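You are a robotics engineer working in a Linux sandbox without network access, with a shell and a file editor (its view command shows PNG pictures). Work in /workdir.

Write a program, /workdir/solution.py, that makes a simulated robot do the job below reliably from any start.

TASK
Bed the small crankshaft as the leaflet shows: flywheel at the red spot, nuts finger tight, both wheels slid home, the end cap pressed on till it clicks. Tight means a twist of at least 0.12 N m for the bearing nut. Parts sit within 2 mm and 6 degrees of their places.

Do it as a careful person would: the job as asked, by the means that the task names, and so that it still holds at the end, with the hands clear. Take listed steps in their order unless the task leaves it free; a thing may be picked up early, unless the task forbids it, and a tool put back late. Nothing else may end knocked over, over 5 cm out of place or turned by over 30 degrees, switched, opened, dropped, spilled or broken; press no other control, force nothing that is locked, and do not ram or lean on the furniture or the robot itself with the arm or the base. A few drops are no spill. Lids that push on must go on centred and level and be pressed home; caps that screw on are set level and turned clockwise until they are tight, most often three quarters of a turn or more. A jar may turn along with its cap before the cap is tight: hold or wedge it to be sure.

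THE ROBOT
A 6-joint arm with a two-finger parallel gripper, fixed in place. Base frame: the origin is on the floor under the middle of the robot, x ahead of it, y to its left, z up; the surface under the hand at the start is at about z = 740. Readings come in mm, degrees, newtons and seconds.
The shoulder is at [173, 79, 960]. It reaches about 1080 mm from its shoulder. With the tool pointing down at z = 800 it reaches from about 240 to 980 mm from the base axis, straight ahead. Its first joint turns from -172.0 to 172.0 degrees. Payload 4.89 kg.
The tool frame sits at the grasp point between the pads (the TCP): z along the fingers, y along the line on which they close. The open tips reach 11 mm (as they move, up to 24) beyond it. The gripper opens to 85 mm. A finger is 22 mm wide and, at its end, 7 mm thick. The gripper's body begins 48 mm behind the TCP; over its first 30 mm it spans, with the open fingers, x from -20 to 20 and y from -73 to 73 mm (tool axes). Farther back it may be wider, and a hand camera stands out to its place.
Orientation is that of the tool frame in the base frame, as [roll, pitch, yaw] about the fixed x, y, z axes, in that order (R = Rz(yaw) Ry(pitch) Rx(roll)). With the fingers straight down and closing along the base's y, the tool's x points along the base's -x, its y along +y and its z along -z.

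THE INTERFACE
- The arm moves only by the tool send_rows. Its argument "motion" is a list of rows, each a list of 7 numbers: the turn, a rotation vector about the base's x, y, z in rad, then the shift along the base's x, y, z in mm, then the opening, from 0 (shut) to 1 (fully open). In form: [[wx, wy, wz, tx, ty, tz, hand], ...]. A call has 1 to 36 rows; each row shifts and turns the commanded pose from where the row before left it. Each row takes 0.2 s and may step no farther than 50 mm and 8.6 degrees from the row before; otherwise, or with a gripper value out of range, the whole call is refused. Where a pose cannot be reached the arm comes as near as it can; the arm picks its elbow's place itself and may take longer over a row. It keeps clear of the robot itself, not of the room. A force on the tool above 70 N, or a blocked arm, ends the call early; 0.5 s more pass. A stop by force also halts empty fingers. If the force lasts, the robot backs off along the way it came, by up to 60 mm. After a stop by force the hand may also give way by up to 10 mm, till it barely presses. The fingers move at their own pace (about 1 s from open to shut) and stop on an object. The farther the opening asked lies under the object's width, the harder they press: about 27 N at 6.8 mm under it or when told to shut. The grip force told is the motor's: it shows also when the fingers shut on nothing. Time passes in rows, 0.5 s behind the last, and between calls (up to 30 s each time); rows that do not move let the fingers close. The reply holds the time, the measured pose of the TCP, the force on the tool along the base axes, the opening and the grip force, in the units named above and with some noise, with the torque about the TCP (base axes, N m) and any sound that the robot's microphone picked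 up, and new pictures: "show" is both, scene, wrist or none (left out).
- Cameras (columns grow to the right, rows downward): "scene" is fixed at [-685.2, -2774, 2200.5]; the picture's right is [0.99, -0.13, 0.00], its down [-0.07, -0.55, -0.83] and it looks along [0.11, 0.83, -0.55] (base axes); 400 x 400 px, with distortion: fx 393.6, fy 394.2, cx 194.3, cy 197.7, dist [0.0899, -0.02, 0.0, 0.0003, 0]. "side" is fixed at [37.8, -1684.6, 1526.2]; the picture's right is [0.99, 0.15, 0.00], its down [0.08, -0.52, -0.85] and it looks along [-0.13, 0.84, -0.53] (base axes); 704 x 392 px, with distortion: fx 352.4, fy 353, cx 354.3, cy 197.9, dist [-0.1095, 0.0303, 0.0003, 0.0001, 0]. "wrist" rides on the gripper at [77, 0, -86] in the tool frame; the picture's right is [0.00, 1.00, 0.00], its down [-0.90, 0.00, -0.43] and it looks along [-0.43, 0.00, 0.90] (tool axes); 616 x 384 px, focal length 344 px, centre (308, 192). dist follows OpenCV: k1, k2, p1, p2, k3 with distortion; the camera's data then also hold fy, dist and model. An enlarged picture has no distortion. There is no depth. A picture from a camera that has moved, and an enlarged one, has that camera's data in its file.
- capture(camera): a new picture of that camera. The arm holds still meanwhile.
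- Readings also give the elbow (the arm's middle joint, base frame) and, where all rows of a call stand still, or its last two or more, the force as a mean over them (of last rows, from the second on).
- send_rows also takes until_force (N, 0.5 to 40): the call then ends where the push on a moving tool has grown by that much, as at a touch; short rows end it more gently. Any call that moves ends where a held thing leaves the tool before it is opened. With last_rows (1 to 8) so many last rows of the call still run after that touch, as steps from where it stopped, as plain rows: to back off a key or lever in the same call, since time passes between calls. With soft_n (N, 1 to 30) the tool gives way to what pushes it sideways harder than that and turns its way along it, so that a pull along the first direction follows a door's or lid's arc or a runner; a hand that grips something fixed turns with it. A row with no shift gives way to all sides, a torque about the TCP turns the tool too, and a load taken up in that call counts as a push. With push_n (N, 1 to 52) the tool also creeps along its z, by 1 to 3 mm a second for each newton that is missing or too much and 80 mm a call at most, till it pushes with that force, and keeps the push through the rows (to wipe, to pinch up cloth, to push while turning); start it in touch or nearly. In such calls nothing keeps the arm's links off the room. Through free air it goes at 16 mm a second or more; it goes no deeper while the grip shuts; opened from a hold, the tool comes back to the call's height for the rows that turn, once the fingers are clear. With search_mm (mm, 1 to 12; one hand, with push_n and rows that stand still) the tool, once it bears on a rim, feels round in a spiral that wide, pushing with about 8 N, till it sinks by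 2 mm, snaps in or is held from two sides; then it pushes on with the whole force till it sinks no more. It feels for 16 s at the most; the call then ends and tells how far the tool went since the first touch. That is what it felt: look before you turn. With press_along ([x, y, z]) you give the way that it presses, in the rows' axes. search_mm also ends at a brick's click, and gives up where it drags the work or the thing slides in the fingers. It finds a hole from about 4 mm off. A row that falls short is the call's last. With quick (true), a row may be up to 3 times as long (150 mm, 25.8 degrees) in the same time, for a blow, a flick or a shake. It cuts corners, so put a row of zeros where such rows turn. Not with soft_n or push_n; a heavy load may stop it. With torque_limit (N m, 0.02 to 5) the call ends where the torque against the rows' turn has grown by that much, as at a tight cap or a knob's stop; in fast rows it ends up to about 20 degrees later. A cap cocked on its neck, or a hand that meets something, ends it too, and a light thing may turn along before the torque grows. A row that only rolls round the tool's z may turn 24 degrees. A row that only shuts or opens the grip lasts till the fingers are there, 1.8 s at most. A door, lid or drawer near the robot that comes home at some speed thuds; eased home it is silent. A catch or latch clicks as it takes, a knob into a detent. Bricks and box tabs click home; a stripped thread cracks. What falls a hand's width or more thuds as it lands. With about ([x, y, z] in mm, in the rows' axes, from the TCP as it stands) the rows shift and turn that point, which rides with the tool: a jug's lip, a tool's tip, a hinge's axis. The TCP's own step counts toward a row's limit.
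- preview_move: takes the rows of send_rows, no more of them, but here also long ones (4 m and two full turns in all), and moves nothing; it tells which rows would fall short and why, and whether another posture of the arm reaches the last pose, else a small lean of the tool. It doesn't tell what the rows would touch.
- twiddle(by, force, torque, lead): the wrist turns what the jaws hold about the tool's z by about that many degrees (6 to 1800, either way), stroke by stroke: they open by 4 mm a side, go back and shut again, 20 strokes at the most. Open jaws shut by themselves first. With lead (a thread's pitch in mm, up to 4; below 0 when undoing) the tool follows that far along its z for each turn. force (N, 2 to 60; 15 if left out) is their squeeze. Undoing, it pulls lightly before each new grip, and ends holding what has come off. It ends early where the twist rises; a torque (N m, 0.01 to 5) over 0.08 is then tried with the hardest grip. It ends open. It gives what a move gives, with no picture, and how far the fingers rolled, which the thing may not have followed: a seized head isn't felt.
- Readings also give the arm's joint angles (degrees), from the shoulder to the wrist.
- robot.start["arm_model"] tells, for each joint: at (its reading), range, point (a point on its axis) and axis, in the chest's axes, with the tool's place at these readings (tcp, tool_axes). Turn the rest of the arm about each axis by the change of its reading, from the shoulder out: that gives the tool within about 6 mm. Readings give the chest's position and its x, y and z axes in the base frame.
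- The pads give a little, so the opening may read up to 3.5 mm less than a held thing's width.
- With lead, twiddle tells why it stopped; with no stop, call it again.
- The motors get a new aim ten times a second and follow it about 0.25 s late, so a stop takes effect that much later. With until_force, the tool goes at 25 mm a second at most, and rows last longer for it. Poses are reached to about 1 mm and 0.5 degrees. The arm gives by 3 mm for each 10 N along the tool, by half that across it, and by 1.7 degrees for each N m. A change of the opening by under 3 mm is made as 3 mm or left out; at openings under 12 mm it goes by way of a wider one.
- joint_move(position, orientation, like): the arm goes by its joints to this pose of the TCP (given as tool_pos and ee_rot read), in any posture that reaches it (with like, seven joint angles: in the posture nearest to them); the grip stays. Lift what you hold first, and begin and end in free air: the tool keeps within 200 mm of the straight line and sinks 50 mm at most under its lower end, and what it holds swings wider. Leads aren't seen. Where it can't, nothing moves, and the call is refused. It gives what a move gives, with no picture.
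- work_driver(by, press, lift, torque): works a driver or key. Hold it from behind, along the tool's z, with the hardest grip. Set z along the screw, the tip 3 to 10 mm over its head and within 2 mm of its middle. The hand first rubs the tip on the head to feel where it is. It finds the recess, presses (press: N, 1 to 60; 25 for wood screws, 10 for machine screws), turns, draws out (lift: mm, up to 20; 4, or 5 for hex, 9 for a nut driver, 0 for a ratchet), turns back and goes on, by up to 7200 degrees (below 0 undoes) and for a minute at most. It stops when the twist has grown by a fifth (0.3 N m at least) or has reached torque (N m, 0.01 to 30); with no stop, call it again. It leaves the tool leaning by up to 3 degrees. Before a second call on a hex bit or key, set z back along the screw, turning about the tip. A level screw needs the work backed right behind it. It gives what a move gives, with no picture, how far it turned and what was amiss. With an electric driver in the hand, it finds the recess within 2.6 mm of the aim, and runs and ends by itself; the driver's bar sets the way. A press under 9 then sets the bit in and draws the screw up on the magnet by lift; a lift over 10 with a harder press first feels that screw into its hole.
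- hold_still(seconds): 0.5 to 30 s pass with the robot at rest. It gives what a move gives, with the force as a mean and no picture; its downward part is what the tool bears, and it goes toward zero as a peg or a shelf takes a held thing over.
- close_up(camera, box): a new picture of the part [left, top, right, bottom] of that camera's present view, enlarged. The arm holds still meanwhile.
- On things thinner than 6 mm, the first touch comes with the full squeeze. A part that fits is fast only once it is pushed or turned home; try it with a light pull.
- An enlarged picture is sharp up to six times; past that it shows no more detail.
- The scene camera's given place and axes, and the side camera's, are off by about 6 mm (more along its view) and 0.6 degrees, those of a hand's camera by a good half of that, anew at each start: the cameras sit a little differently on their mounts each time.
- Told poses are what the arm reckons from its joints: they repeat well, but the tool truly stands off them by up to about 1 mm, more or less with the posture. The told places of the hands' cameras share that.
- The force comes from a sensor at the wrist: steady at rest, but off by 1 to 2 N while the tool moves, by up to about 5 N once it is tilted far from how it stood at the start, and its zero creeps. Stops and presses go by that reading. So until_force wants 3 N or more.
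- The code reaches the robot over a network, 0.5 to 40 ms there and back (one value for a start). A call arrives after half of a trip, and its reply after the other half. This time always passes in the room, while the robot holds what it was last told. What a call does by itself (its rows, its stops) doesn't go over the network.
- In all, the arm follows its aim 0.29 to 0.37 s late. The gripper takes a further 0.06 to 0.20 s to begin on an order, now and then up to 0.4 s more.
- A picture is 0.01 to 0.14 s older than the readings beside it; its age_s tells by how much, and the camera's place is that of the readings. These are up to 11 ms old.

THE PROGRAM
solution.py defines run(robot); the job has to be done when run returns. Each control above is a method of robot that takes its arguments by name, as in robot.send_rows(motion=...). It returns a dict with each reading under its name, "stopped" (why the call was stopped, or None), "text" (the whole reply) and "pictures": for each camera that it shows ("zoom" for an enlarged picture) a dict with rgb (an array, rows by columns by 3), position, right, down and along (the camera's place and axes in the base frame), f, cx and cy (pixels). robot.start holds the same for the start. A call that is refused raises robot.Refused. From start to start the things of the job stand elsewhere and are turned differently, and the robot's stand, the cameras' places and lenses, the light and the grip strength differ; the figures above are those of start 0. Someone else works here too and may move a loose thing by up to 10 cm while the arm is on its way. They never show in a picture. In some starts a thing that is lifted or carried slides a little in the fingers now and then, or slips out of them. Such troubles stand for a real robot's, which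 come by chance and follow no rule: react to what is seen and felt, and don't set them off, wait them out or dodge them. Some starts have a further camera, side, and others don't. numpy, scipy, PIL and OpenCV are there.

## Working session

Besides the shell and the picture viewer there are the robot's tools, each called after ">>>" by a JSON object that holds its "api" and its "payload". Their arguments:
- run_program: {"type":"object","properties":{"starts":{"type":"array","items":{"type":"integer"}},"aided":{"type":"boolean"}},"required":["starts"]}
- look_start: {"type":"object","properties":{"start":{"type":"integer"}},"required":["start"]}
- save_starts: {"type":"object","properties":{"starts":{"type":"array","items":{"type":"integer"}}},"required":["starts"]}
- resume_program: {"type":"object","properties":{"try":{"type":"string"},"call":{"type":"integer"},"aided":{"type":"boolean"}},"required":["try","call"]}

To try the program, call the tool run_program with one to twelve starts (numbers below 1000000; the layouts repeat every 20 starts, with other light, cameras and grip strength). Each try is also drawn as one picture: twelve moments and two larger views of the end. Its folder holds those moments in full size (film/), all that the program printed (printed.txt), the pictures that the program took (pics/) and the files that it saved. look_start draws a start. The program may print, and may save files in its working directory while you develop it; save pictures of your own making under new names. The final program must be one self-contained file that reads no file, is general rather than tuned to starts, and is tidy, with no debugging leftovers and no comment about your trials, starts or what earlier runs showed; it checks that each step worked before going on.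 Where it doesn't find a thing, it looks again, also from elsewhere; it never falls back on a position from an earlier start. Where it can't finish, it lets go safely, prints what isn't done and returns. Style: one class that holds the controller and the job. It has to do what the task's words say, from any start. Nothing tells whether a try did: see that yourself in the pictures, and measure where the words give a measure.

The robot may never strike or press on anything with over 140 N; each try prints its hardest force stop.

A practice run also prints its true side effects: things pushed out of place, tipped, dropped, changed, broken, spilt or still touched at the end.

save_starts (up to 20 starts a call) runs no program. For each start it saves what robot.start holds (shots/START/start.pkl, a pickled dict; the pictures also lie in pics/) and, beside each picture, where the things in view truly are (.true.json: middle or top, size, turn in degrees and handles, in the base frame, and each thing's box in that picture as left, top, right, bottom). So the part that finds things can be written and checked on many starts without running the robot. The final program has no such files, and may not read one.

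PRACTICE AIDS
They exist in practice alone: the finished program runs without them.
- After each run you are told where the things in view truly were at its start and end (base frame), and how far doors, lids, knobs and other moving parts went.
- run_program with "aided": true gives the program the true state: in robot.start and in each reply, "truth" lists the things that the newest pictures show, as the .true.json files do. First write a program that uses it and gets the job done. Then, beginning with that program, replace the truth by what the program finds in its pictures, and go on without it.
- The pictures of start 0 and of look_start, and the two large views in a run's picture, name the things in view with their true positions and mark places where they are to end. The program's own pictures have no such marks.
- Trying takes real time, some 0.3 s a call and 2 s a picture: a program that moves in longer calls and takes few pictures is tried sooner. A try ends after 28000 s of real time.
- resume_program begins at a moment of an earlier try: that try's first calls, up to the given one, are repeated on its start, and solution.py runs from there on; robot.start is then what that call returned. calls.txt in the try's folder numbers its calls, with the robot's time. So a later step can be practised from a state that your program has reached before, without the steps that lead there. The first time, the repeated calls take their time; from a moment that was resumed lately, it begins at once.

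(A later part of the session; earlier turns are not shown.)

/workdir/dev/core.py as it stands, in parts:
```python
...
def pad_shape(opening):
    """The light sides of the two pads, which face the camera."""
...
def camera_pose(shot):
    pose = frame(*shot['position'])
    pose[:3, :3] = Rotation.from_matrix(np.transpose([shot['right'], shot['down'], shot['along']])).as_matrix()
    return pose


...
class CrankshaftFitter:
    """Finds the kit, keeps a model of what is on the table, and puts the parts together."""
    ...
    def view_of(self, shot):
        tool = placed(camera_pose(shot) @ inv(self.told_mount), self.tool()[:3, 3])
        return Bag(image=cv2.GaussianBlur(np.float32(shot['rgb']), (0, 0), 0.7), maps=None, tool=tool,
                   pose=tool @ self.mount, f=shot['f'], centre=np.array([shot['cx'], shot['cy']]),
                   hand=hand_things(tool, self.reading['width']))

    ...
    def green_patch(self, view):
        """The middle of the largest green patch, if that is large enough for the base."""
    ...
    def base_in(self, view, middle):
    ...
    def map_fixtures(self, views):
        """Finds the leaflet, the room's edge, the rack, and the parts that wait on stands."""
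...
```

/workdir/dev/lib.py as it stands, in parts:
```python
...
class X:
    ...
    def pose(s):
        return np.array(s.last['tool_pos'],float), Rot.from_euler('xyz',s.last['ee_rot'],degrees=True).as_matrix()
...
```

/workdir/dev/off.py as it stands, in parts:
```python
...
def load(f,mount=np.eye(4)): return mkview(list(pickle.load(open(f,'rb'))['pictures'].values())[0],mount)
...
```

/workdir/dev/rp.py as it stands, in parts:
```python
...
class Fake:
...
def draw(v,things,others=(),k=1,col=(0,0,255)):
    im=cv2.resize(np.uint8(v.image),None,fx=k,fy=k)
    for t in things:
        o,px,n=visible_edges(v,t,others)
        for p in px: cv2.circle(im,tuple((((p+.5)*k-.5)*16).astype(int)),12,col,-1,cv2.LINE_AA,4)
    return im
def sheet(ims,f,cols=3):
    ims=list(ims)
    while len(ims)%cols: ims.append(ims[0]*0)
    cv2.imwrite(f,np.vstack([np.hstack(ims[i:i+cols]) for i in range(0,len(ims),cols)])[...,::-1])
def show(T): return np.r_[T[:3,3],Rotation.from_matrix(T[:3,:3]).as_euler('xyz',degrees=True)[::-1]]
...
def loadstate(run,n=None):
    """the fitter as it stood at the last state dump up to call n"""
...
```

```bash
cd /workdir; cat src/[a-z]_*.py > solution.py; md5sum solution.py; grep -n "" runs/042_start317/log.txt | head -40 | cut -c1-260; echo; cat runs/041_start317/calls.txt | cut -c1-80 | sed -n 1,136p | awk '{printf "%s %s %s; ", $1,$2,$4}'; echo; ls runs/041_start317/pics | grep png | tr '\n' ' '; cat runs/041_start317/pics/140_zoom.json
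```

```text
d651c9a60e9e9d3032dc7dd8fd766b2f  solution.py
1:[5] SH base_in True [0.92]
2:[18] SH calibrate True [0.9]
3:[38] SH find_upright True [0.75, 0.7, 0.35]
4:[38] SH find_upright True [0.78, 0.51, 0.36]
5:[38] SH find_upright True [0.69, 0.46, 0.34]
6:[38] SH find_upright True [0.79, 0.39, 0.35]
7:[38] SH find_upright True [0.76, 0.55, 0.48]
8:[65] map_parts [('half', [235.1, 291.0, 8.8, 171.8, 0.0, 0.0]), ('oile', [185.3, 268.5, 13.9, 0.3, -0.0, -0.0]), ('keep', [175.8, 194.2, 4.1, 111.7, 0.0, -0.0]), ('nut', [176.4, 115.9, 5.7, 57.7, 0.0, -0.0]), ('nut', [180.8, 11.9, 5.7, 21.6, -0.0, -0.0]), ('
9:[65] == plan half bearing ([-136.1, -29.4, 8.3, 102.9, 0.0, -0.0], 'cost 0.2', 'in_hand', [-0.0, 0.0, 17.4, 0.0, -0.0, 180.0], 40)  
10:[68] SH still_there half_bearing [0.99, 0.99]
11:[68] still_there True [-0.4, 0.2, 0.2, 0.2, 0.0, 0.0]
12:[73] take None   [-136.5, -30.3, 80.7]
13:[77] SH see_held half_bearing [0.91, 0.91, 0.92, 0.89, 0.91, 0.92, 0.89]
14:[77] see_held [-0.3  0.1  0. ] [-0.  -0.8  0. ] w 28.0
15:[78] base_in_view [0.1, -0.1, -0.2, 0.0]
16:[78] offer [0.8, -50.2, 83.0, -179.9, -0.8, -180.0]
17:[83] slide_on True off [ 0.5  0.3 -0.1] F [-0.  0.  1.] calls 5 stopped in row 20: the force on the tool changed b
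18:[88] base_in_view [0.3, 0.2, -0.4, 0.0]
19:[88] SH inspect half_bearing [0.74, 0.95]
20:[88] inspect short -0.3 [0.0, -50.0, 65.7, -0.4, -0.0, -0.7]
21:[88] == plan half bearing ([235.1, 291.0, 8.8, 171.8, 0.0, 0.0], 'cost 0.1', 'in_hand', [0.0, 0.0, 17.4, 0.0, 0.0, 180.0], 40)  
22:[92] SH still_there half_bearing [0.99, 0.99]
23:[92] still_there True [-0.1, -0.0, -0.2, -0.1, 0.0, 0.0]
24:[97] take None   [234.4, 291.0, 81.0]
25:[101] SH see_held half_bearing [0.89, 0.89, 0.9, 0.83, 0.89, 0.89, 0.9]
26:[101] see_held [-0.2  0.1 -0.2] [-0.  -0.8  0. ] w 28.0
27:[102] base_in_view [-0.2, -0.1, -0.1, 0.1]
28:[102] offer [-0.4, 49.8, 83.3, -179.9, -0.8, -180.0]
29:[107] slide_on True off [ 0.3  0.  -0.2] F [ 0. -0.  1.] calls 5 stopped in row 20: the force on the tool changed b
30:[112] base_in_view [-0.2, 0.5, -0.2, 0.0]
31:[112] SH inspect half_bearing [0.76, 0.96]
32:[112] inspect short 0.5 [0.0, 50.0, 66.5, -0.4, 0.1, -0.6]
33:[112] == plan crankshaft ([120.4, 0.2, 43.2, 0.4, -0.0, -0.0], 'cost 0.3', 'in_hand', [0.0, 0.0, 14.4, 90.0, 0.0, -180.0], 40)  
34:[116] SH still_there crankshaft [0.87]
35:[116] still_there True [0.5, 0.3, 0.1, -0.3, -0.0, 0.0]
36:[121] take None   [120.4, 0.5, 93.4]
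37:[125] SH see_held crankshaft [0.71, 0.71, 0.68, 0.61, 0.71, 0.72, 0.71]
38:[125] see_held [ 0.1  0.2 -0.3] [0. 0. 0.] w 28.0
39:[126] base_in_view [-0.1, 0.3, 0.2, -0.0]
40:[126] offer [-0.3, -0.1, 88.7, 90.0, 0.0, 180.0]

1 1.3 send_rows; 2 4.4 send_rows; 3 4.5 capture; 4 6.6 send_rows; 5 6.6 capture; 6 8.2 send_rows; 7 9.7 send_rows; 8 9.7 close_up; 9 13.2 send_rows; 10 13.2 close_up; 11 17.4 send_rows; 12 18.7 send_rows; 13 18.7 close_up; 14 22.8 send_rows; 15 22.8 close_up; 16 25.8 send_rows; 17 27.1 send_rows; 18 27.1 close_up; 19 27.1 close_up; 20 28.6 send_rows; 21 31.7 send_rows; 22 31.7 capture; 23 34.4 send_rows; 24 34.4 capture; 25 37.2 send_rows; 26 37.2 capture; 27 39.5 send_rows; 28 39.5 capture; 29 42.2 send_rows; 30 42.3 capture; 31 45.0 send_rows; 32 45.0 capture; 33 47.1 send_rows; 34 47.1 capture; 35 49.9 send_rows; 36 49.9 capture; 37 52.6 send_rows; 38 52.6 capture; 39 65.3 send_rows; 40 65.3 close_up; 41 68.1 send_rows; 42 68.1 close_up; 43 70.8 send_rows; 44 70.8 close_up; 45 74.6 send_rows; 46 74.6 close_up; 47 77.5 send_rows; 48 77.5 close_up; 49 80.7 send_rows; 50 80.7 close_up; 51 83.7 send_rows; 52 83.7 close_up; 53 86.4 send_rows; 54 86.4 close_up; 55 87.6 send_rows; 56 90.1 send_rows; 57 91.4 send_rows; 58 91.4 close_up; 59 95.1 send_rows; 60 95.1 close_up; 61 98.1 send_rows; 62 98.1 close_up; 63 101.0 send_rows; 64 101.0 close_up; 65 104.1 send_rows; 66 104.1 close_up; 67 105.8 send_rows; 68 105.8 close_up; 69 109.5 send_rows; 70 109.5 close_up; 71 112.0 send_rows; 72 116.0 send_rows; 73 117.3 send_rows; 74 117.3 close_up; 75 118.7 send_rows; 76 121.2 send_rows; 77 122.5 send_rows; 78 124.2 send_rows; 79 125.6 send_rows; 80 128.3 send_rows; 81 129.7 send_rows; 82 129.7 close_up; 83 129.8 close_up; 84 131.3 send_rows; 85 132.6 send_rows;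 86 133.9 send_rows; 87 135.2 send_rows; 88 139.6 send_rows; 89 140.7 send_rows; 90 142.2 send_rows; 91 143.4 send_rows; 92 147.7 send_rows; 93 147.7 close_up; 94 149.7 send_rows; 95 153.5 send_rows; 96 154.8 send_rows; 97 154.8 close_up; 98 156.2 send_rows; 99 158.7 send_rows; 100 160.2 send_rows; 101 161.9 send_rows; 102 163.4 send_rows; 103 165.9 send_rows; 104 167.2 send_rows; 105 167.2 close_up; 106 167.3 close_up; 107 168.9 send_rows; 108 170.2 send_rows; 109 171.5 send_rows; 110 172.8 send_rows; 111 177.1 send_rows; 112 178.4 send_rows; 113 179.9 send_rows; 114 181.1 send_rows; 115 185.4 send_rows; 116 185.4 close_up; 117 187.1 send_rows; 118 191.7 send_rows; 119 191.7 capture; 120 194.2 send_rows; 121 194.2 capture; 122 196.8 send_rows; 123 196.8 capture; 124 199.2 send_rows; 125 199.2 capture; 126 201.9 send_rows; 127 201.9 capture; 128 204.5 send_rows; 129 204.5 capture; 130 206.7 send_rows; 131 206.7 capture; 132 209.5 send_rows; 133 209.5 capture; 134 212.2 send_rows; 135 212.2 capture; 136 216.8 send_rows; 
000_scene.png 000_side.png 000_wrist.png 003_wrist.png 006_wrist.png 009_zoom.png 012_zoom.png 016_zoom.png 018_zoom.png 022_zoom.png 023_zoom.png 027_wrist.png 029_wrist.png 032_wrist.png 034_wrist.png 037_wrist.png 039_wrist.png 041_wrist.png 044_wrist.png 046_wrist.png 049_zoom.png 051_zoom.png 054_zoom.png 056_zoom.png 059_zoom.png 061_zoom.png 064_zoom.png 066_zoom.png 071_zoom.png 074_zoom.png 076_zoom.png 079_zoom.png 081_zoom.png 083_zoom.png 086_zoom.png 091_zoom.png 101_zoom.png 102_zoom.png 114_zoom.png 118_zoom.png 128_zoom.png 129_zoom.png 140_zoom.png 144_wrist.png 146_wrist.png 148_wrist.png 151_wrist.png 153_wrist.png 155_wrist.png 157_wrist.png 159_wrist.png 162_wrist.png 164_zoom.png 167_zoom.png 170_zoom.png 173_zoom.png 178_zoom.png 180_zoom.png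 182_zoom.png 186_zoom.png 188_zoom.png 192_wrist.png 195_wrist.png 197_wrist.png 199_wrist.png 202_wrist.png 204_wrist.png 206_wrist.png 208_wrist.png 210_wrist.png 212_zoom.png 216_zoom.png 218_zoom.png 221_zoom.png 223_zoom.png 225_zoom.png 230_wrist.png 232_wrist.png 234_wrist.png 236_wrist.png 238_wrist.png 240_wrist.png 242_wrist.png 245_wrist.png 247_wrist.png 249_zoom.png 254_zoom.png 258_zoom.png 261_zoom.png 263_zoom.png 265_zoom.png {"position": [563.7, 113.6, 936.1], "right": [1.0, -0.0051, 0.0003], "down": [-0.0028, -0.4996, 0.8662], "along": [-0.0042, -0.8662, -0.4997], "f": 628.8, "cx": 307.1, "cy": 303.5, "age_s": 0.117}
```

```bash
cd /workdir; cat src/b_arm.py src/e_plan.py
```

```text
def camera_pose(shot):
    pose = frame(*shot['position'])
    pose[:3, :3] = Rotation.from_matrix(np.transpose([shot['right'], shot['down'], shot['along']])).as_matrix()
    return pose


# ---------------------------------------------------------------- the job

class CrankshaftFitter:
    """Finds the kit, keeps a model of what is on the table, and puts the parts together."""

    def __init__(self, robot):
        self.robot = robot
        self.reading = robot.start
        self.aim = self.tool()                   # the pose that the arm was last told
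        self.opening = min(85.0, self.reading['width'])
        self.start_shot = robot.start['pictures']['wrist']
        self.told_mount = inv(self.aim) @ camera_pose(self.start_shot)
        self.mount = self.told_mount             # the camera's pose in the tool frame
        self.table = TABLE_Z
        self.table_tint = None
        self.base = None
        self.things = []
        self.free_spots = []
        self.first_views = []                    # pictures of the table before anything was taken
        self.first_parts = []                    # and the parts as they lay then
        self.held = None
        self.astray = None                       # where to seek a part that is not where it was
        self.failed = []                         # tool poses at which a grip has failed
        self.heard = ''

    # ---- moving

    def tool(self):
        return frame(*self.reading['tool_pos'], *self.reading['ee_rot'][::-1])

    def send(self, rows, **options):
        """Runs the rows; gives the reason if they were cut short."""
        for first in range(0, len(rows), 36):
            self.reading = self.robot.send_rows(motion=rows[first:first + 36], **options)
            self.heard += str(self.reading.get('heard') or '')
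            if self.reading['stopped']:
                break
        return self.reading['stopped']

    def move(self, goal, step=40.0, settle=0, **options):
        """Goes straight to a pose; tells whether nothing stopped the arm."""
        distance, angle = way_between(self.aim, goal, None)
        poses = [self.aim] + way_between(self.aim, goal, int(max(distance / step, angle / 8)) + 1) + [goal] * settle
        stopped = self.send([[*np.radians(turn_between(a, b)).tolist(), *(b - a)[:3, 3].tolist(), self.opening / 85]
                             for a, b in zip(poses, poses[1:])], **options)
        short = norm((self.tool() - goal)[:3, 3]) > 12
        self.aim = self.tool() if stopped or short else goal
        self.mind_the_grip(poses[0])
        return not (stopped or short)

    def mind_the_grip(self, since):
        """Notes if the part in the hand has slipped out on the way from that pose."""
        if self.held and self.reading['width'] < self.held.width - 5:
            print(f'The {self.held.kind} slipped out of the fingers and has to be found again.')
            gone = (self.tool() - since)[:3, 3]
            self.lose(self.held, self.tool()[:3, 3] - gone * min(0.5, 60 / max(norm(gone), 1)))

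    def lose(self, part, point):
        self.forget(part)
        self.held, self.astray = None, point

    def reach(self, goal, within=1.4, step=40.0):
        """Goes to a pose through free air, and takes up what the arm falls short of it on average."""
        arrived = self.move(goal, step, settle=2)
        for count in (1, 2, 3):
            askew, off = norm(turn_between(goal, self.tool())) > 1, (self.tool() - goal)[:3, 3]
            if not arrived or not askew and norm(off) < within:
                break
            self.aim = self.tool() if askew else moved(goal, off / count)
            arrived = self.move(goal, settle=2)
        return arrived

    def shift(self, by, **options):
        return self.move(moved(self.aim, by), **options)

    def set_opening(self, opening):
        self.opening = float(np.clip(opening, 0, 85))
        self.send([[0.0] * 6 + [self.opening / 85]])

    def cloud(self, around, radius, skip=()):
        """Points on everything near a place, thinned out away from it."""
        points = np.vstack([np.zeros((0, 3))] + [
            carry(thing.pose, thing.shape.skin) for thing in self.things
            if thing is not self.held and not any(thing is other for other in skip)
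            and norm((thing.pose[:3, 3] - around)[:2]) < radius + thing.shape.size])
        points = points[norm((points - around)[:, :2], axis=1) < radius]
        grain = np.array([1, 5, 12])[np.digitize(norm(points - around, axis=1), (55, 170))]
        return points[np.unique(np.c_[np.round(points / grain[:, None]), grain], axis=0, return_index=True)[1]]

    def room(self, tool, boxes, cloud):
        """The least gap between these boxes of the hand and the cloud or the table."""
        return min(lowest(tool, boxes) - self.table, arm_gap(tool, boxes, cloud, self.table))

    def bulk(self):
        """The boxes that the hand and what it holds take up."""
        if not self.held:
            return hand_boxes(self.opening)
        return np.vstack([hand_boxes(self.held.width), box_round(self.held, self.held.in_hand)])

    def travel(self, goal):
        """Goes to a pose over the top of whatever is in the way."""
        middle, boxes = (self.aim + goal)[:3, 3] / 2, self.bulk()
        distance, angle = way_between(self.aim, goal, None)
        cloud = self.cloud(middle, distance / 2 + 350)
        wanted = min(18.0, self.room(self.aim, boxes, cloud) - 1, self.room(goal, boxes, cloud) - 1)
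        for height in [None, *np.arange(min(self.aim[2, 3], goal[2, 3]), self.table + 420, 20)]:
            ends = [end if height is None else self.raised(end, height) for end in (self.aim, goal)]
            way = way_between(*ends, int(max(distance / 14, angle / 6)) + 1)
            if all(self.room(pose, boxes, cloud) > (wanted if distance < 40 else 18) for pose in way):
                break
        for pose in (*ends, goal):
            if max(way_between(self.aim, pose, None)) > 0.05:
                last = max(way_between(pose, goal, None)) <= 0.05
                if not (self.reach if last else self.move)(pose) and self.reading['stopped']:
                    self.shift(40 * Z)
                    return False
        return norm((self.tool() - goal)[:3, 3]) < 5

    def raised(self, tool, height):
        """The pose lifted to that height, and drawn in if the arm would not reach it there."""
        tool = moved(tool, Z * max(0, height - tool[2, 3]))
        inward = -unit((tool[:3, 3] - SHOULDER) * (1, 1, 0))
        while height > 0 and posture(tool).spare < 4 and norm(tool[:2, 3]) > 600:
            tool = moved(tool, 4 * inward)
        return tool

    # ---- looking

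    def view_of(self, shot):
        tool = placed(camera_pose(shot) @ inv(self.told_mount), self.tool()[:3, 3])
        return Bag(image=cv2.GaussianBlur(np.float32(shot['rgb']), (0, 0), 0.7), maps=None, tool=tool,
                   pose=tool @ self.mount, f=shot['f'], centre=np.array([shot['cx'], shot['cy']]),
                   hand=hand_things(tool, self.reading['width']))

    def picture(self, target=None, height=None):
        """A wrist picture; with a target, enlarged to show so many mm from top to bottom round it."""
        if target is None:
            return self.view_of(self.robot.capture(camera='wrist')['pictures']['wrist'])
        lens = self.start_shot
        size = np.array(lens['rgb'].shape[1::-1])
        seen = carry(inv(self.tool() @ self.mount), target)
        span = size * np.clip(height * lens['f'] / seen[2] / size[1], 0.25, 1)
        corner = (lens['f'] * seen[:2] / seen[2] + (lens['cx'], lens['cy']) - span / 2).clip(0, size - span)
        box = np.rint(np.r_[corner, corner + span]).astype(int).tolist()
        return self.view_of(self.robot.close_up(camera='wrist', box=box)['pictures']['zoom'])

    def viewpoint(self, target, distance, yaw, slant, above=10.0):
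        """The tool pose that sees the target at a slant from upright, so far above the picture's middle."""
        tool = frame(yaw=yaw, pitch=CAMERA_TILT - above - slant) @ DOWN
        eye = target + distance * frame(yaw=yaw, pitch=-slant)[:3, 2]
        return placed(tool, eye - tool[:3, :3] @ self.mount[:3, 3])

    def look_from(self, poses, target=None, height=None):
        """Takes a picture from the first of these poses that the arm can get to."""
        for pose in poses:
            if reachable(pose) and self.room(pose, self.bulk(), self.cloud(pose[:3, 3], 280)) > 15:
                if self.travel(pose):
                    return self.picture(target, height)
        return None

    # ---- finding the base

    def green_patch(self, view):
        """The middle of the largest green patch, if that is large enough for the base."""
        labels, count = ndimage.label(ndimage.binary_opening(tints(view.image)[..., 2] > 0.11, iterations=2))
        if not count:
            return None
        rows, columns = np.nonzero(labels == np.bincount(labels.ravel())[1:].argmax() + 1)
        points = on_level(view, np.c_[columns, rows], self.table + 30)
        area = (norm(points - view.pose[:3, 3], axis=1) ** 2).sum() / view.f ** 2
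        return np.median(points, axis=0) if area > 4000 and norm(points.mean(0)[:2]) < 1000 else None

    def find_base(self):
        self.move(self.raised(self.aim, self.table + 400))
        for bearing in (0, -35, 35, -70, 70, -105, 105):
            self.move(frame(yaw=bearing) @ frame(480, 0, self.table + 450) @ DOWN, settle=2)
            middle = self.green_patch(self.picture())
            for _ in range(2 if middle is not None else 0):
                view = self.look_from(self.viewpoint(middle, 390, heading(middle), slant) for slant in (10, 20, 0, 30))
                middle = view and self.green_patch(view)
                if middle is None:
                    break
                base = self.base_in(view, middle)
                if base:
                    return base
        raise RuntimeError('the base was not found')

    def base_in(self, view, middle):
        poses = [frame(*middle[:2], self.table, yaw) for yaw in range(0, 180, 3)]
        pose = sweep([view], SHAPES['base'], poses, 28, 2)[0][1]
        ends = [pose, pose @ frame(yaw=180)]
        greenness = [pick_pixels(tints(view.image)[..., 2], project(view, carry(end, RED_SPOT))) for end in ends]
        base = Bag(kind='base', shape=SHAPES['base'], pose=ends[int(np.argmin(greenness))], fitted=False, stand=None)
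        share = fit([view], base, (5, 5, 5, 0, 0, 3), reaches=(5, 4, 3, 2, 2))
        return base if share > 0.55 and min(greenness) < -0.15 else None

    def calibrate(self):
        """Fits the base's pose and the camera's mount together, from all round the base and from the pads."""
        yaw, target = heading(self.base.pose[:2, 0]), carry(self.base.pose, (0, 0, 60))
        yaw = heading(target) + wrap(yaw - heading(target), 180)
        self.set_opening(60)
        views = []
        for turn, slant, distance in ((0, 20, 300), (-90, 20, 250), (0, 45, 280), (90, 20, 250), (40, 0, 240)):
            poses = (self.viewpoint(target, distance, yaw + turn * share, slant * share, 5)
                     for share in (1, 0.8, 0.6, 0.4))
            views.append(self.look_from(poses, target, 190))
        pads = self.picture(carry(self.tool(), (11, 0, 3)), 62)
        anchors = [(pads, Bag(shape=pad_shape(self.reading['width']), pose=pads.tool))]
        views = [view for view in views if view]
        share = fit(views, self.base, (10, 10, 10, 0, 0, 5), reaches=(8, 6, 4, 3, 2, 2, 1.5, 1.2, 1, 0.8, 0.6),
                    anchors=anchors)
        self.mount = inv(pads.tool) @ pads.pose
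        self.table = self.base.pose[2, 3]
        return share > 0.6

    def survey_views(self):
        """Pictures of the whole table round the base."""
        self.set_opening(85)
        yaw = heading(self.base.pose[:2, 0])
        yaw = heading(self.base.pose[:2, 3]) + wrap(yaw - heading(self.base.pose[:2, 3]), 180)
        views = []
        for row, x in enumerate((-210, 0, 210)):
            for y in (-280, 0, 280)[::1 - 2 * (row % 2)]:
                target = carry(placed(frame(yaw=yaw), self.base.pose[:3, 3]), (x, y, 0))
                views.append(self.look_from(self.viewpoint(target, 410 / np.cos(np.radians(slant)), yaw, slant)
                                            for slant in (0, 8, -8, 16, -16, 24, -24, 32)))
        return [view for view in views if view]

    # ---- choosing a grip

    def rub(self, part, way, cloud):
        """How much a part rubs on the cloud as it goes off by that shift, and straight up from there."""
        cloud = cloud[norm((cloud - part.pose[:3, 3])[:, :2], axis=1) < part.shape.size + 70]
        path = [far * unit(way) for far in np.arange(3, norm(way), 4)] + [way + up * Z for up in range(0, 100, 6)]
        return sum(max(0, overlap(part.shape, moved(part.pose, shift), cloud) - 1.5) for shift in path)

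    def ways_out(self, part, cloud):
        """The shifts that best take a part clear of the cloud."""
        if part.way_off is not None:
            return [36 * part.way_off]
        if not self.rub(part, HOVER * Z, cloud):
            return [HOVER * Z]
        ways = [HOVER * Z] + [far * frame(yaw=heading(part.pose[:2, 1]) + yaw, pitch=-rise)[:3, 0]
                              for rise, far in ((50, 55), (5, 36), (5, 70)) for yaw in range(0, 360, 45)]
        rubs = [self.rub(part, way, cloud) for way in ways]
        return [way for way, rub in zip(ways, rubs) if rub < min(rubs) + 1][:6]

    def grips(self, part, dice=None):
        """Ways to close on the part as it lies: cost, tool pose, width and the opening to come with.

        With dice they are varied at random, and shallower, to find one that fits into a tight spot.
        """
        known, floor = set(), self.table
        if part.way_off is None and not (dice and dice.random() < 0.5):
            floor = max(floor, box_round(part, part.pose)[0, 0, 2] - 0.5)
        for grip, twin, side in itertools.product(GRIPS[part.kind], TWINS[part.kind], SIDES):
            across, spot = side * (part.pose @ twin)[:3, :3] @ grip.axis, carry(part.pose @ twin, grip.point)
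            name = tuple(np.round(np.r_[across, spot, grip.depth, grip.width], 2))
            most_level = np.abs(part.pose[2, :3] @ np.array(TWINS[part.kind])[:, :3, :3] @ grip.axis).min()
            if abs(across[2]) > min(0.6, most_level + 0.13) or name in known:
                continue
            known.add(name)
            down = unit(across * across[2] - Z)
            upright, face = frame(*spot), carry(part.pose @ twin, grip.face)
            upright[:3, :3] = np.c_[np.cross(across, down), across, down]
            lever, boxes = abs((spot - part.pose[:3, 3]) @ upright[:3, 0]), hand_boxes(grip.width)
            for lean, aside in itertools.product(np.arange(-60, 61, 7.5), (0, -4, 4, -8, 8)):
                more_lean, more_aside, shallower = dice.uniform((-4, -2, 0), (4, 2, 8)) if dice else (0, 0, 0)
                leaning = (upright @ frame(x=aside + more_aside, pitch=lean + more_lean)
                           @ frame(z=grip.depth - shallower - tip_length(grip.width)))
                lift = max(0, floor + 1.5 - lowest(leaning, boxes))
                tool = moved(leaning, lift * Z)
                firmness = purchase(carry(inv(tool), face), grip.width)
                if lift > 9 or firmness < 1.3 or not reachable(tool):
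                    continue
                blind = 0 if part.way_off is None else max(0, -tool[:3, 0] @ part.way_off)
                again = sum(norm(way_between(tool, other, None)) < 12 for other in self.failed)
                effort = (grip.cost + lever / 12 + strain(tool) + 3 * blind + 1.5 * again + abs(aside) / 3
                          + max(0, 3 - firmness))
                for margin, more in ((12, 0), (8, 1.2), (5, 3)):
                    yield effort + more, tool, grip.width, min(grip.width + margin, 85)

    def least_gap(self, poses, opening, cloud):
        """How far, up to 4 mm, the hand stays clear of the cloud at these poses; 0 if it comes too near."""
        least, boxes = 4.0, hand_boxes(opening)
        for pose in poses:
            least = min(least, arm_gap(pose, boxes, cloud, self.table))
            if least < 0.8:
                return 0.0
        return least

    def gap_for(self, part, tool, width, opening, cloud, ways):
        """How far the hand stays clear as it comes to the part and goes off with it, and by which of the ways."""
        hover = tool @ frame(z=-HOVER)
        way_in = [tool @ frame(z=-back) for back in (0, 8, 18, 35)] + [moved(hover, up * Z) for up in (0, 30, 60)]
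        own, boxes = carry(part.pose, part.shape.skin), hand_boxes(opening)
        if not reachable(hover, 2) or any(box_distance(carry(inv(pose), own), boxes) < 1 for pose in way_in):
            return 0.0, None
        coming, backwards = self.least_gap(way_in, opening, cloud), (hover - tool)[:3, 3]
        for way in ways + [backwards] * (part.way_off is None) if coming else ():
            way_out = [moved(tool, share * way) for share in (0, 0.15, 0.35, 0.65, 1)] + [moved(tool, way + 30 * Z)]
            going = reachable(way_out[-2], 2) and self.least_gap(way_out, width, cloud)
            if going and (way is not backwards or self.rub(part, way, cloud) < 1):
                return min(coming, going), way
        return 0.0, None

    def berth(self, in_hand, width, goals, cloud, most_lean, way=-Z, entry=10.0, slack=0.0):
        """The best tool pose that brings a part so held to one of the goals, if there is one.

        A grip is chosen with no slack, so that there is some to give once the part is in the hand.
        """
        tools = [goal @ inv(in_hand) for goal in goals]
        tools = [tool for tool in tools if lean_of(tool) < most_lean + 10 * slack and reachable(tool, 8 - 6 * slack)
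                 and reachable(moved(tool, -(entry + 12) * way), 2 - 2 * slack)]
        for tool in sorted(tools, key=strain):
            poses = [(moved(tool, -far * way), width) for far in np.arange(0, entry + 13, 9)]
            poses += [(tool @ frame(z=-back), width + RELEASE) for back in (0, 10, 25, 45)]
            if all(self.room(pose, hand_boxes(each), cloud) > 0.7 - 2 * slack for pose, each in poses):
                return tool
        return None

    def berth_on_base(self, step, in_hand, width, base_pose, cloud, slack=0.0):
        """The tool pose at which a part so held is let go on the base."""
        goal = base_pose @ moved(step.place, -step.early * step.way)
        if step.kind == 'nut' and norm(in_hand[:2, 3]) > 1 + slack:
            return None
        return self.berth(in_hand, width, [goal @ twin for twin in step.twins], cloud, step.most_lean,
                          base_pose[:3, :3] @ step.way, step.entry - step.early, slack)

    def open_spots(self, part):
        """A few free spots, apart from each other, that are handy and have room round them; and what is near each."""
        tree, options = KDTree(self.cloud(self.base.pose[:3, 3], 900, [part])[:, :2]), []
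        for spot in self.free_spots:
            gap = tree.query(spot[:2])[0]
            if gap > 45 + part.shape.size:
                awkward = abs(norm((spot - SHOULDER)[:2]) - 480) - 2 * min(gap, 110 + part.shape.size)
                options.append((awkward + norm(spot - part.pose[:3, 3]) / 4, spot))
        spots = []
        for _, spot in sorted(options, key=lambda option: option[0]):
            if len(spots) < 5 and all(norm(spot - other) > 100 for other in spots):
                spots.append(spot)
        return [(spot, self.cloud(spot, 400, [part])) for spot in spots]

    def can_tip(self, step, part, pose):
        """Whether the part, if it lay so, could be gripped for the next quarter turn that it needs."""
        turns = quarter_turns(step, pose)
        rests = [rest[0] @ twin for rest in RESTS[part.kind] for twin in TWINS[part.kind]
                 if quarter_turns(step, rest[0]) < turns]
        ghost = Bag(kind=part.kind, shape=part.shape, pose=pose, way_off=None)
        cloud = self.cloud(pose[:3, 3], 400, [part])
        return not turns or any(
            min(lean_of(rest @ inv(pose) @ tool) for rest in rests) < 48
            and self.gap_for(ghost, tool, width, opening, cloud, [HOVER * Z])[0]
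            for _, tool, width, opening in self.grips(ghost) if lean_of(tool) > 40 and opening > min(width + 10, 84))

    def table_berths(self, step, part, turns, most_lean):
        """A function that finds a tool pose at which to put the part down so that it needs so many quarter turns."""
        rests = [(turn, height) for turn, height, _ in RESTS[part.kind] if quarter_turns(step, turn) == turns]
        spots, tippable = self.open_spots(part), {}

        def find(in_hand, width, slack=0.0):
            for (k, (turn, height)), fall in itertools.product(enumerate(rests), (0.5, 4) if turns else (0.5,)):
                twins = [twin for twin in TWINS[part.kind]
                         if lean_of(turn @ twin @ inv(in_hand)) < most_lean + 10 * slack]
                twins = sorted(twins, key=lambda twin: lean_of(turn @ twin @ inv(in_hand)))[:2]
                low = [lowest(frame(z=height + fall) @ turn @ twin @ inv(in_hand), hand_boxes(width)) for twin in twins]
                for spot, cloud in spots if max(low, default=-9) > 0.7 - 2 * slack else ():
                    tools = []
                    for yaw in range(0, 360, 45):
                        rest = frame(*spot + height * Z, yaw) @ turn
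                        tool = self.berth(in_hand, width, [moved(rest, fall * Z) @ twin for twin in twins], cloud,
                                          most_lean, slack=slack)
                        tools += [(strain(tool), (*spot, yaw, k), rest, tool)] if tool is not None else []
                    for _, name, rest, tool in sorted(tools, key=lambda each: each[0]):
                        if name not in tippable:
                            tippable[name] = self.can_tip(step, part, rest)
                        if tippable[name]:
                            return tool
            return None
        return find

    def grip_chooser(self, part, dice):
        """A function that gives the easiest grip on the part for which berth_for finds a pose to let it go at."""
        cloud = self.cloud(part.pose[:3, 3], 400, [part])
        ways, gaps = self.ways_out(part, cloud), {}
        grips = sorted((grip for _ in range(3 if dice else 1) for grip in self.grips(part, dice)),
                       key=lambda grip: grip[0])

        def choose(berth_for):
            best, berths = None, {}
            for k, (cost, tool, width, opening) in enumerate(grips):
                if best and cost >= best.cost:
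                    break
                in_hand, name = inv(tool) @ part.pose, tool.tobytes()
                if k not in gaps and berths.get(name, True):
                    gaps[k] = self.gap_for(part, tool, width, opening, cloud, ways)
                gap, way = gaps.get(k, (0, None))
                if gap and not (best and cost + 4 / gap - 1 >= best.cost):
                    if name not in berths:
                        berths[name] = berth_for(in_hand, width) is not None
                    if berths[name]:
                        best = Bag(part=part, cost=cost + 4 / gap - 1, in_hand=in_hand, width=width,
                                   opening=opening, gap=gap, way_out=way)
            return best
        return choose

    def plan(self, step, dice=None):
        """A grip that brings a part to its place, or else to a free spot and nearer to its way up.

        With the second kind comes the function that finds the tool pose at that spot.
        Parts that have fallen on the base are taken first, as they may be in the way.
        """
        parts = self.loose(step.kind)
        cloud = self.cloud(carry(self.base.pose, step.place[:3, 3]), 400, parts)
        on_base = lambda in_hand, width: self.berth_on_base(step, in_hand, width, self.base.pose, cloud)
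        ranks = [((np.abs(carry(inv(self.base.pose), part.pose[:3, 3])[:2]) > (55, 120)).any(),
                  quarter_turns(step, part.pose)) for part in parts]
        for rank in sorted(set(ranks)):
            group = [(part, self.grip_chooser(part, dice)) for part, own in zip(parts, ranks) if own == rank]
            turns = rank[1]
            for fewer, most_lean in [(None, None)] * (turns < 2) + [(1, 48)] * (turns > 0) + [(0, 62), (1, 62)]:
                options = []
                for part, choose in group:
                    aside = None if fewer is None else self.table_berths(step, part, turns - fewer, most_lean)
                    grip = choose(aside or on_base)
                    options += [(grip, aside)] if grip else []
                if options:
                    return min(options, key=lambda option: option[0].cost
                               + norm((option[0].part.pose - self.base.pose)[:3, 3]) / 1000)
        return None
```

```bash
cd /workdir/dev; cat > t60.py <<'EOF'
from rp import *
import json
from PIL import Image
D='/workdir/runs/041_start317/pics/'
f=Fake('042_start317'); s=CrankshaftFitter(f)
def view(name,w=85):
    shot=json.load(open(D+name+'.json')); shot['rgb']=np.array(Image.open(D+name+'.png').convert('RGB'))
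    tool=camera_pose(shot)@inv(s.told_mount)
    s.reading=dict(tool_pos=tool[:3,3],ee_rot=Rotation.from_matrix(tool[:3,:3]).as_euler('xyz',degrees=True),width=w)
    return s.view_of(shot)
v=view('006_wrist'); m=s.green_patch(v); s.base=s.base_in(v,m); s.things=[s.base]
views=[view(n+'_zoom',60) for n in '009 012 016 018 022'.split()]
pads=view('023_zoom',60)
share=fit(views,s.base,(10,10,10,0,0,5),reaches=(8,6,4,3,2,2,1.5,1.2,1,0.8,0.6),anchors=[(pads,Bag(shape=pad_shape(60),pose=pads.tool))])
s.mount=inv(pads.tool)@pads.pose; s.table=s.base.pose[2,3]
print(share,show(s.base.pose))
s.first_views=[view(n+'_wrist') for n in '027 029 032 034 037 039 041 044 046'.split()]
_fit=fit; FS=[]
def fit(*a,**k):
    r=_fit(*a,**k); FS.append((round(r,2),show(inv(s.base.pose)@a[1].pose)[:4].round(1).tolist())); return r
import rp; rp.fit=fit
fu=s.find_upright
def fu2(*a):
    FS.clear(); r=fu(*a); print('find_upright',r is not None,sorted(FS)[::-1][:4]); return r
s.find_upright=fu2
if __name__=='__main__':
    s.map_fixtures(s.first_views)
    for t in s.things: print(t.kind,show(inv(s.base.pose)@t.pose))
    sheet([draw(v,s.things) for v in s.first_views],'/workdir/dev/a.png',3)
EOF
python t60.py
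```

```text
0.8754646840148699 [559.69 -90.32 738.91  -0.23   0.     0.  ]
find_upright True [(np.float64(0.75), [119.7, 0.5, 43.0, 0.1]), (np.float64(0.69), [119.6, 0.9, 43.7, 0.0]), (np.float64(0.36), [119.1, 14.0, 43.8, 0.1]), (np.float64(0.31), [119.0, 14.4, 44.4, 0.1])]
find_upright True [(np.float64(0.82), [4.9, -224.8, 61.1, 0.3]), (np.float64(0.41), [13.9, -224.7, 60.9, -0.2]), (np.float64(0.31), [-19.2, 323.3, 61.0, 0.5]), (np.float64(0.3), [-35.6, 322.9, 61.0, 0.8])]
find_upright True [(np.float64(0.72), [135.3, -212.3, 44.2, 0.5]), (np.float64(0.43), [129.2, 278.1, 44.2, 0.4]), (np.float64(0.33), [-85.4, 208.3, 44.0, -0.7]), (np.float64(0.33), [-141.8, -43.1, 44.0, 0.5])]
find_upright True [(np.float64(0.88), [128.4, 325.1, 44.2, 0.6]), (np.float64(0.34), [125.4, 301.5, 44.3, -0.7]), (np.float64(0.33), [-23.2, 350.4, 44.1, -0.0]), (np.float64(0.33), [-32.6, 350.4, 44.0, 0.1])]
find_upright True [(np.float64(0.74), [-11.7, 329.7, 14.4, 0.1]), (np.float64(0.49), [37.7, 329.6, 14.7, -0.1]), (np.float64(0.46), [24.8, 403.6, 14.9, 0.4]), (np.float64(0.4), [-35.0, 329.8, 15.0, 0.8])]
base [ 0.  0.  0.  0.  0. -0.]
leaflet [232.1   -1.74   0.    -0.06  -0.    -0.  ]
surroundings [-297.36  608.19   -0.      0.23   -0.     -0.  ]
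surroundings [-188.44  611.06   -0.      0.23   -0.     -0.  ]
surroundings [-37.76 611.23  -0.     0.23  -0.    -0.  ]
surroundings [110.5  611.62  -0.     0.23  -0.    -0.  ]
surroundings [262.37 611.93   0.     0.23  -0.    -0.  ]
surroundings [378.23 611.89   0.     0.23  -0.    -0.  ]
surroundings [ -19.91 -531.57    0.      0.23   -0.     -0.  ]
surroundings [ -19.97 -499.71    0.      0.23   -0.     -0.  ]
surroundings [  89.25 -531.23    0.      0.23   -0.     -0.  ]
surroundings [  89.8  -499.55    0.      0.23   -0.     -0.  ]
surroundings [ 179.4  -556.33    0.      0.23   -0.     -0.  ]
surroundings [ 199.   -557.64    0.      0.23   -0.     -0.  ]
surroundings [ 292.22 -552.03    0.      0.23   -0.     -0.  ]
surroundings [ 381.   -552.      0.      0.23   -0.     -0.  ]
crankshaft [119.67   0.52  42.98   0.14  -0.    -0.  ]
stand [119.67   0.52  42.98   0.14  -0.    -0.  ]
flywheel [   4.89 -224.75   61.05    0.32   -0.     -0.  ]
stand [   4.89 -224.75   61.05    0.32   -0.     -0.  ]
end cap [ 135.33 -212.33   44.19    0.46   -0.     -0.  ]
stand [ 135.33 -212.33   44.19    0.46   -0.     -0.  ]
pinion [128.42 325.08  44.18   0.6   -0.    -0.  ]
stand [128.42 325.08  44.18   0.6   -0.    -0.  ]
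rack [-11.69 329.71  14.43   0.09  -0.    -0.  ]
```

```bash
cd /workdir/dev; cat > t61.py <<'EOF'
import sys,cv2,numpy as np
D='/workdir/runs/041_start317/pics/'
ims=[]
for n in sys.argv[2:]:
    im=cv2.resize(cv2.imread(D+n+'_zoom.png'),(370,230)); cv2.putText(im,n,(5,15),0,.5,(0,255,255)); ims.append(im)
c=int(sys.argv[1])
while len(ims)%c: ims.append(ims[0]*0)
cv2.imwrite('a.png',np.vstack([np.hstack(ims[i:i+c]) for i in range(0,len(ims),c)]))
EOF
python t61.py 4 049 051 054 056 059 061 064 066 071 074 076 079 081 083 086 164 167 170 173 178 180 182 186 188
```

```text
(no output)
```

View /workdir/dev/a.png

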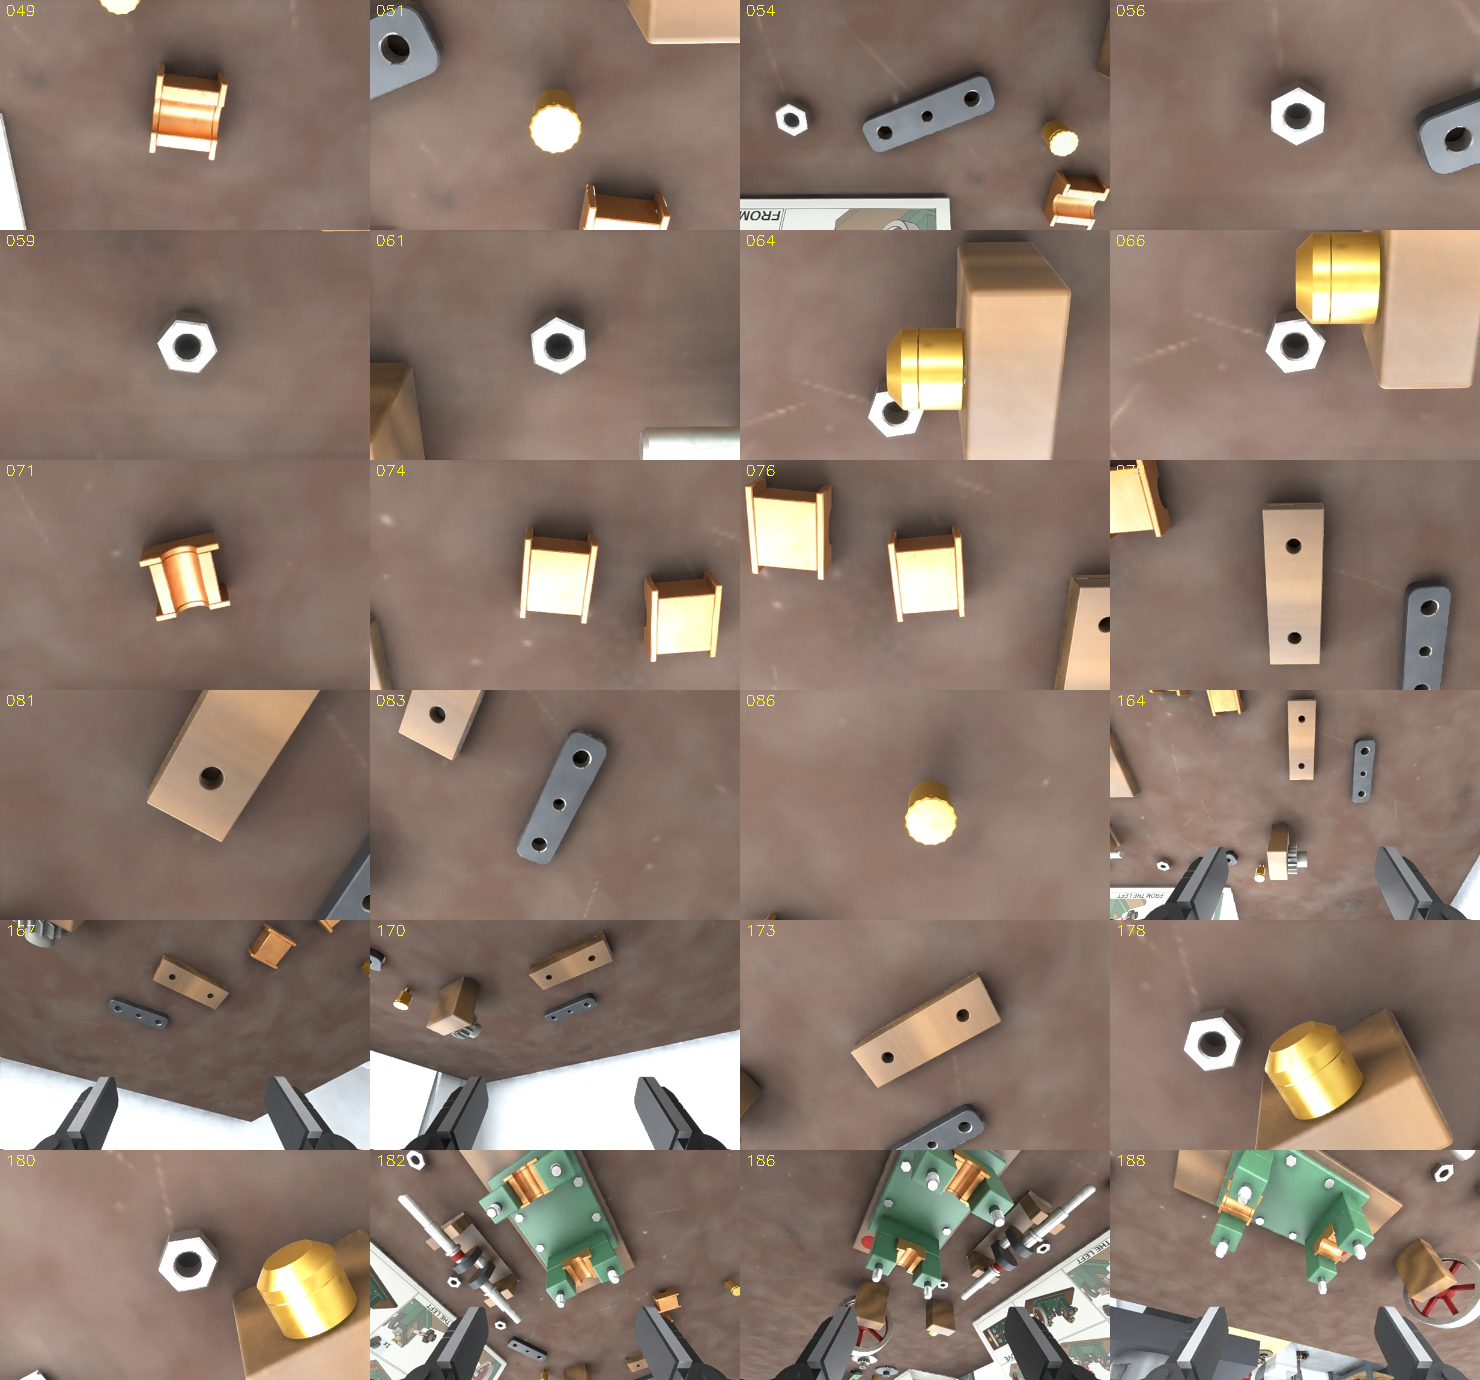

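```bash
cd /workdir/dev; cat > t62.py <<'EOF'
from rp import *
import json
A='/workdir/runs/041_start317/pics/'; B='/workdir/runs/042_start317/pics/'
fa=sorted(glob.glob(A+'*.json')); fb=sorted(glob.glob(B+'*.json'))
for a,b in list(zip(fa,fb))[2:28]:
    ja,jb=json.load(open(a)),json.load(open(b))
    print(os.path.basename(a),os.path.basename(b),np.array(ja['position']),np.array(ja['position'])-jb['position'],np.array(ja['along'])-jb['along'],ja['f'],jb['f'],ja['cx'],jb['cx'],ja['cy'],jb['cy'])
s=loadstate('042_start317',65); print(show(s.base.pose),show(inv(s.told_mount)@s.mount))
print([ (i,r['width']) for i,(n,k,r) in enumerate(s.f.R[:24]) if 'width' in r])
for t in s.things: print(t.kind,show(inv(s.base.pose)@t.pose))
import t60; print(show(inv(t60.s.told_mount)@t60.s.mount))
EOF
python t62.py
```

```text
000_wrist.json 000_wrist.json [ 403.1  395.  1131.2] [0. 0. 0.] [0. 0. 0.] 344.0 344.0 308.0 308.0 192.0 192.0
003_wrist.json 003_wrist.json [ 401.8   -0.3 1275.1] [ 0.5 -0.3 -0.2] [0. 0. 0.] 344.0 344.0 308.0 308.0 192.0 192.0
006_wrist.json 006_wrist.json [ 489.4  -77.8 1153.3] [0.3 0.2 0. ] [0. 0. 0.] 344.0 344.0 308.0 308.0 192.0 192.0
009_zoom.json 009_zoom.json [ 458.7  -86.9 1083.9] [-0.5 -0.3 -0.9] [ 0. -0.  0.] 603.2 603.2 307.1 309.8 243.7 243.7
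012_zoom.json 012_zoom.json [ 560.9   -2.1 1037.3] [-0.4 -0.3 -0.4] [ 0.  0. -0.] 502.1 502.2 308.0 308.7 236.5 236.5
016_zoom.json 016_zoom.json [362.9 -86.8 999.9] [-0.5 -0.4 -1.1] [0. 0. 0.] 562.1 563.6 308.0 306.4 240.2 241.1
018_zoom.json 018_zoom.json [ 560.4 -172.5 1037.3] [ 0.8 -0.1 -0.3] [-0.01 -0.    0.  ] 502.2 504.2 310.2 309.5 236.5 237.4
022_zoom.json 021_zoom.json [ 561.5  -86.2 1041.8] [ 1.5  0.5 -0.8] [-0. -0. -0.] 482.7 483.8 307.3 308.0 233.4 233.5
023_zoom.json 022_zoom.json [ 561.5  -86.2 1041.8] [ 1.5  0.5 -0.8] [-0. -0. -0.] 670.5 670.5 308.0 308.0 54.6 54.6
027_wrist.json 027_wrist.json [ 350.7 -366.4 1152.8] [-1.1 -0.4  0.8] [0. 0. 0.] 344.0 344.0 308.0 308.0 192.0 192.0
029_wrist.json 029_wrist.json [ 353.   -86.5 1152.9] [-0.3  0.2  0.8] [0. 0. 0.] 344.0 344.0 308.0 308.0 192.0 192.0
032_wrist.json 032_wrist.json [ 355.2  193.2 1152.7] [0.1 0.  0.7] [ 0. -0.  0.] 344.0 344.0 308.0 308.0 192.0 192.0
034_wrist.json 034_wrist.json [ 565.5  191.7 1152.3] [ 0.4 -0.2  0.2] [ 0. -0.  0.] 344.0 344.0 308.0 308.0 192.0 192.0
037_wrist.json 037_wrist.json [ 562.9  -88.5 1153. ] [-0.5 -0.6  0.6] [ 0. -0.  0.] 344.0 344.0 308.0 308.0 192.0 192.0
039_wrist.json 039_wrist.json [ 560.3 -368.  1152.4] [-1.   0.3  0.8] [ 0. -0.  0.] 344.0 344.0 308.0 308.0 192.0 192.0
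041_wrist.json 041_wrist.json [ 713.  -369.5 1153.2] [-0.4 -1.   1.2] [-0. -0. -0.] 344.0 344.0 308.0 308.0 192.0 192.0
044_wrist.json 044_wrist.json [ 773.   -89.7 1152.6] [ 0.4 -1.2  1.3] [ 0. -0.  0.] 344.0 344.0 308.0 308.0 192.0 192.0
046_wrist.json 046_wrist.json [ 717.7  190.5 1153.3] [ 0.8 -0.9  0.8] [-0.  0. -0.] 344.0 344.0 308.0 308.0 192.0 192.0
049_zoom.json 049_zoom.json [730.8 202.3 941.4] [ 0.  -0.3  0.9] [-0. -0. -0.] 772.5 759.1 303.5 303.6 330.1 331.0
051_zoom.json 051_zoom.json [682.4 180.3 941.4] [ 0.4 -0.2  1.3] [-0. -0. -0.] 1008.3 1004.2 302.1 306.5 375.2 371.5
054_zoom.json 054_zoom.json [669.6 105.2 941.3] [-0.1 -0.7  0.7] [-0. -0. -0.] 569.4 569.4 304.7 306.3 294.6 294.6
056_zoom.json 056_zoom.json [670.9  26.9 941. ] [-0.1 -0.2  0.9] [-0. -0. -0.] 1004.2 1008.3 300.7 302.1 371.5 372.3
059_zoom.json 059_zoom.json [674.6 -77.  940.8] [0.4 0.1 0.7] [-0. -0. -0.] 1000.7 1008.3 300.7 302.1 372.4 372.3
061_zoom.json 061_zoom.json [ 594.4 -216.3  940.8] [-0.5 -0.9  0.8] [0. 0. 0.] 1008.3 1000.7 302.1 300.7 372.3 369.5
064_zoom.json 064_zoom.json [ 634.  -299.7  940.7] [-23.9  11.2   0.5] [0. 0. 0.] 1004.2 1000.7 303.6 300.7 374.5 369.5
066_zoom.json 070_zoom.json [ 657.9 -310.6  941.2] [ 301.6 -195.6    0.5] [0. 0. 0.] 1008.3 740.9 302.1 305.8 375.2 325.5
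[560.75 -90.27 740.38  -0.28   0.     0.  ] [-3.11 -2.73  1.94  0.25 -0.13 -0.22]
[(0, 85.2), (1, 85.2), (2, 85.2), (4, 85.2), (6, 60.4), (7, 60.4), (9, 60.4), (11, 60.4), (12, 60.4), (14, 60.4), (16, 60.4), (19, 85.2), (20, 85.2), (21, 85.2), (23, 85.2)]
base [ 0.  0.  0. -0.  0.  0.]
leaflet [233.77  -1.75   0.    -0.07  -0.    -0.  ]
surroundings [-297.44  608.38   -0.      0.28   -0.     -0.  ]
surroundings [-188.    611.     -0.      0.28   -0.     -0.  ]
surroundings [-38.   611.    -0.     0.28  -0.    -0.  ]
surroundings [110.03 611.48  -0.     0.28  -0.    -0.  ]
surroundings [262.   612.    -0.     0.28  -0.    -0.  ]
surroundings [378.   612.    -0.     0.28  -0.    -0.  ]
surroundings [ -18.97 -531.48    0.      0.28   -0.     -0.  ]
surroundings [ -18.8  -499.69    0.      0.28   -0.     -0.  ]
surroundings [  89.93 -531.06    0.      0.28   -0.     -0.  ]
surroundings [  90.66 -499.59    0.      0.28   -0.     -0.  ]
surroundings [ 178.76 -556.62    0.      0.28   -0.     -0.  ]
surroundings [ 198.   -557.17    0.      0.28   -0.     -0.  ]
surroundings [ 291.11 -552.02    0.      0.28   -0.     -0.  ]
surroundings [ 380.   -552.      0.      0.28   -0.     -0.  ]
crankshaft [120.42   0.2   43.24   0.35  -0.    -0.  ]
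stand [120.42   0.2   43.24   0.35  -0.    -0.  ]
flywheel [   5.43 -225.02   61.15    0.23   -0.     -0.  ]
stand [   5.43 -225.02   61.15    0.23   -0.     -0.  ]
end cap [ 136.04 -212.52   44.11    0.29   -0.     -0.  ]
stand [ 136.04 -212.52   44.11    0.29   -0.     -0.  ]
pinion [128.8  324.76  44.32   0.69  -0.    -0.  ]
stand [128.8  324.76  44.32   0.69  -0.    -0.  ]
rack [-10.75 329.69  14.43   0.17  -0.    -0.  ]
half bearing [235.08 290.97   8.81 171.8    0.     0.  ]
oiler [185.25 268.52  13.89   0.28  -0.    -0.  ]
keep [175.75 194.15   4.13 111.68   0.    -0.  ]
nut [176.42 115.87   5.66  57.66   0.    -0.  ]
nut [180.78  11.87   5.66  21.58  -0.    -0.  ]
nut [ 101.87 -127.26    5.61    3.7    -0.     -0.  ]
nut [ 165.28 -221.96    5.61   39.32   -0.     -0.  ]
half bearing [-136.1   -29.41    8.32  102.9     0.     -0.  ]
half bearing [-76.24 201.33   8.37  -6.14  -0.   180.  ]
half bearing [ -57.61  254.52    8.27 -175.64    0.   -180.  ]
oiler [-164.67  218.09   13.86    0.28   -0.     -0.  ]
keep [ 25.04 403.73   4.75   4.56  -0.    -0.  ]
0.8754646840148699 [559.69 -90.32 738.91  -0.23   0.     0.  ]
[-3.04 -2.96  3.07  0.2  -0.11 -0.01]
```

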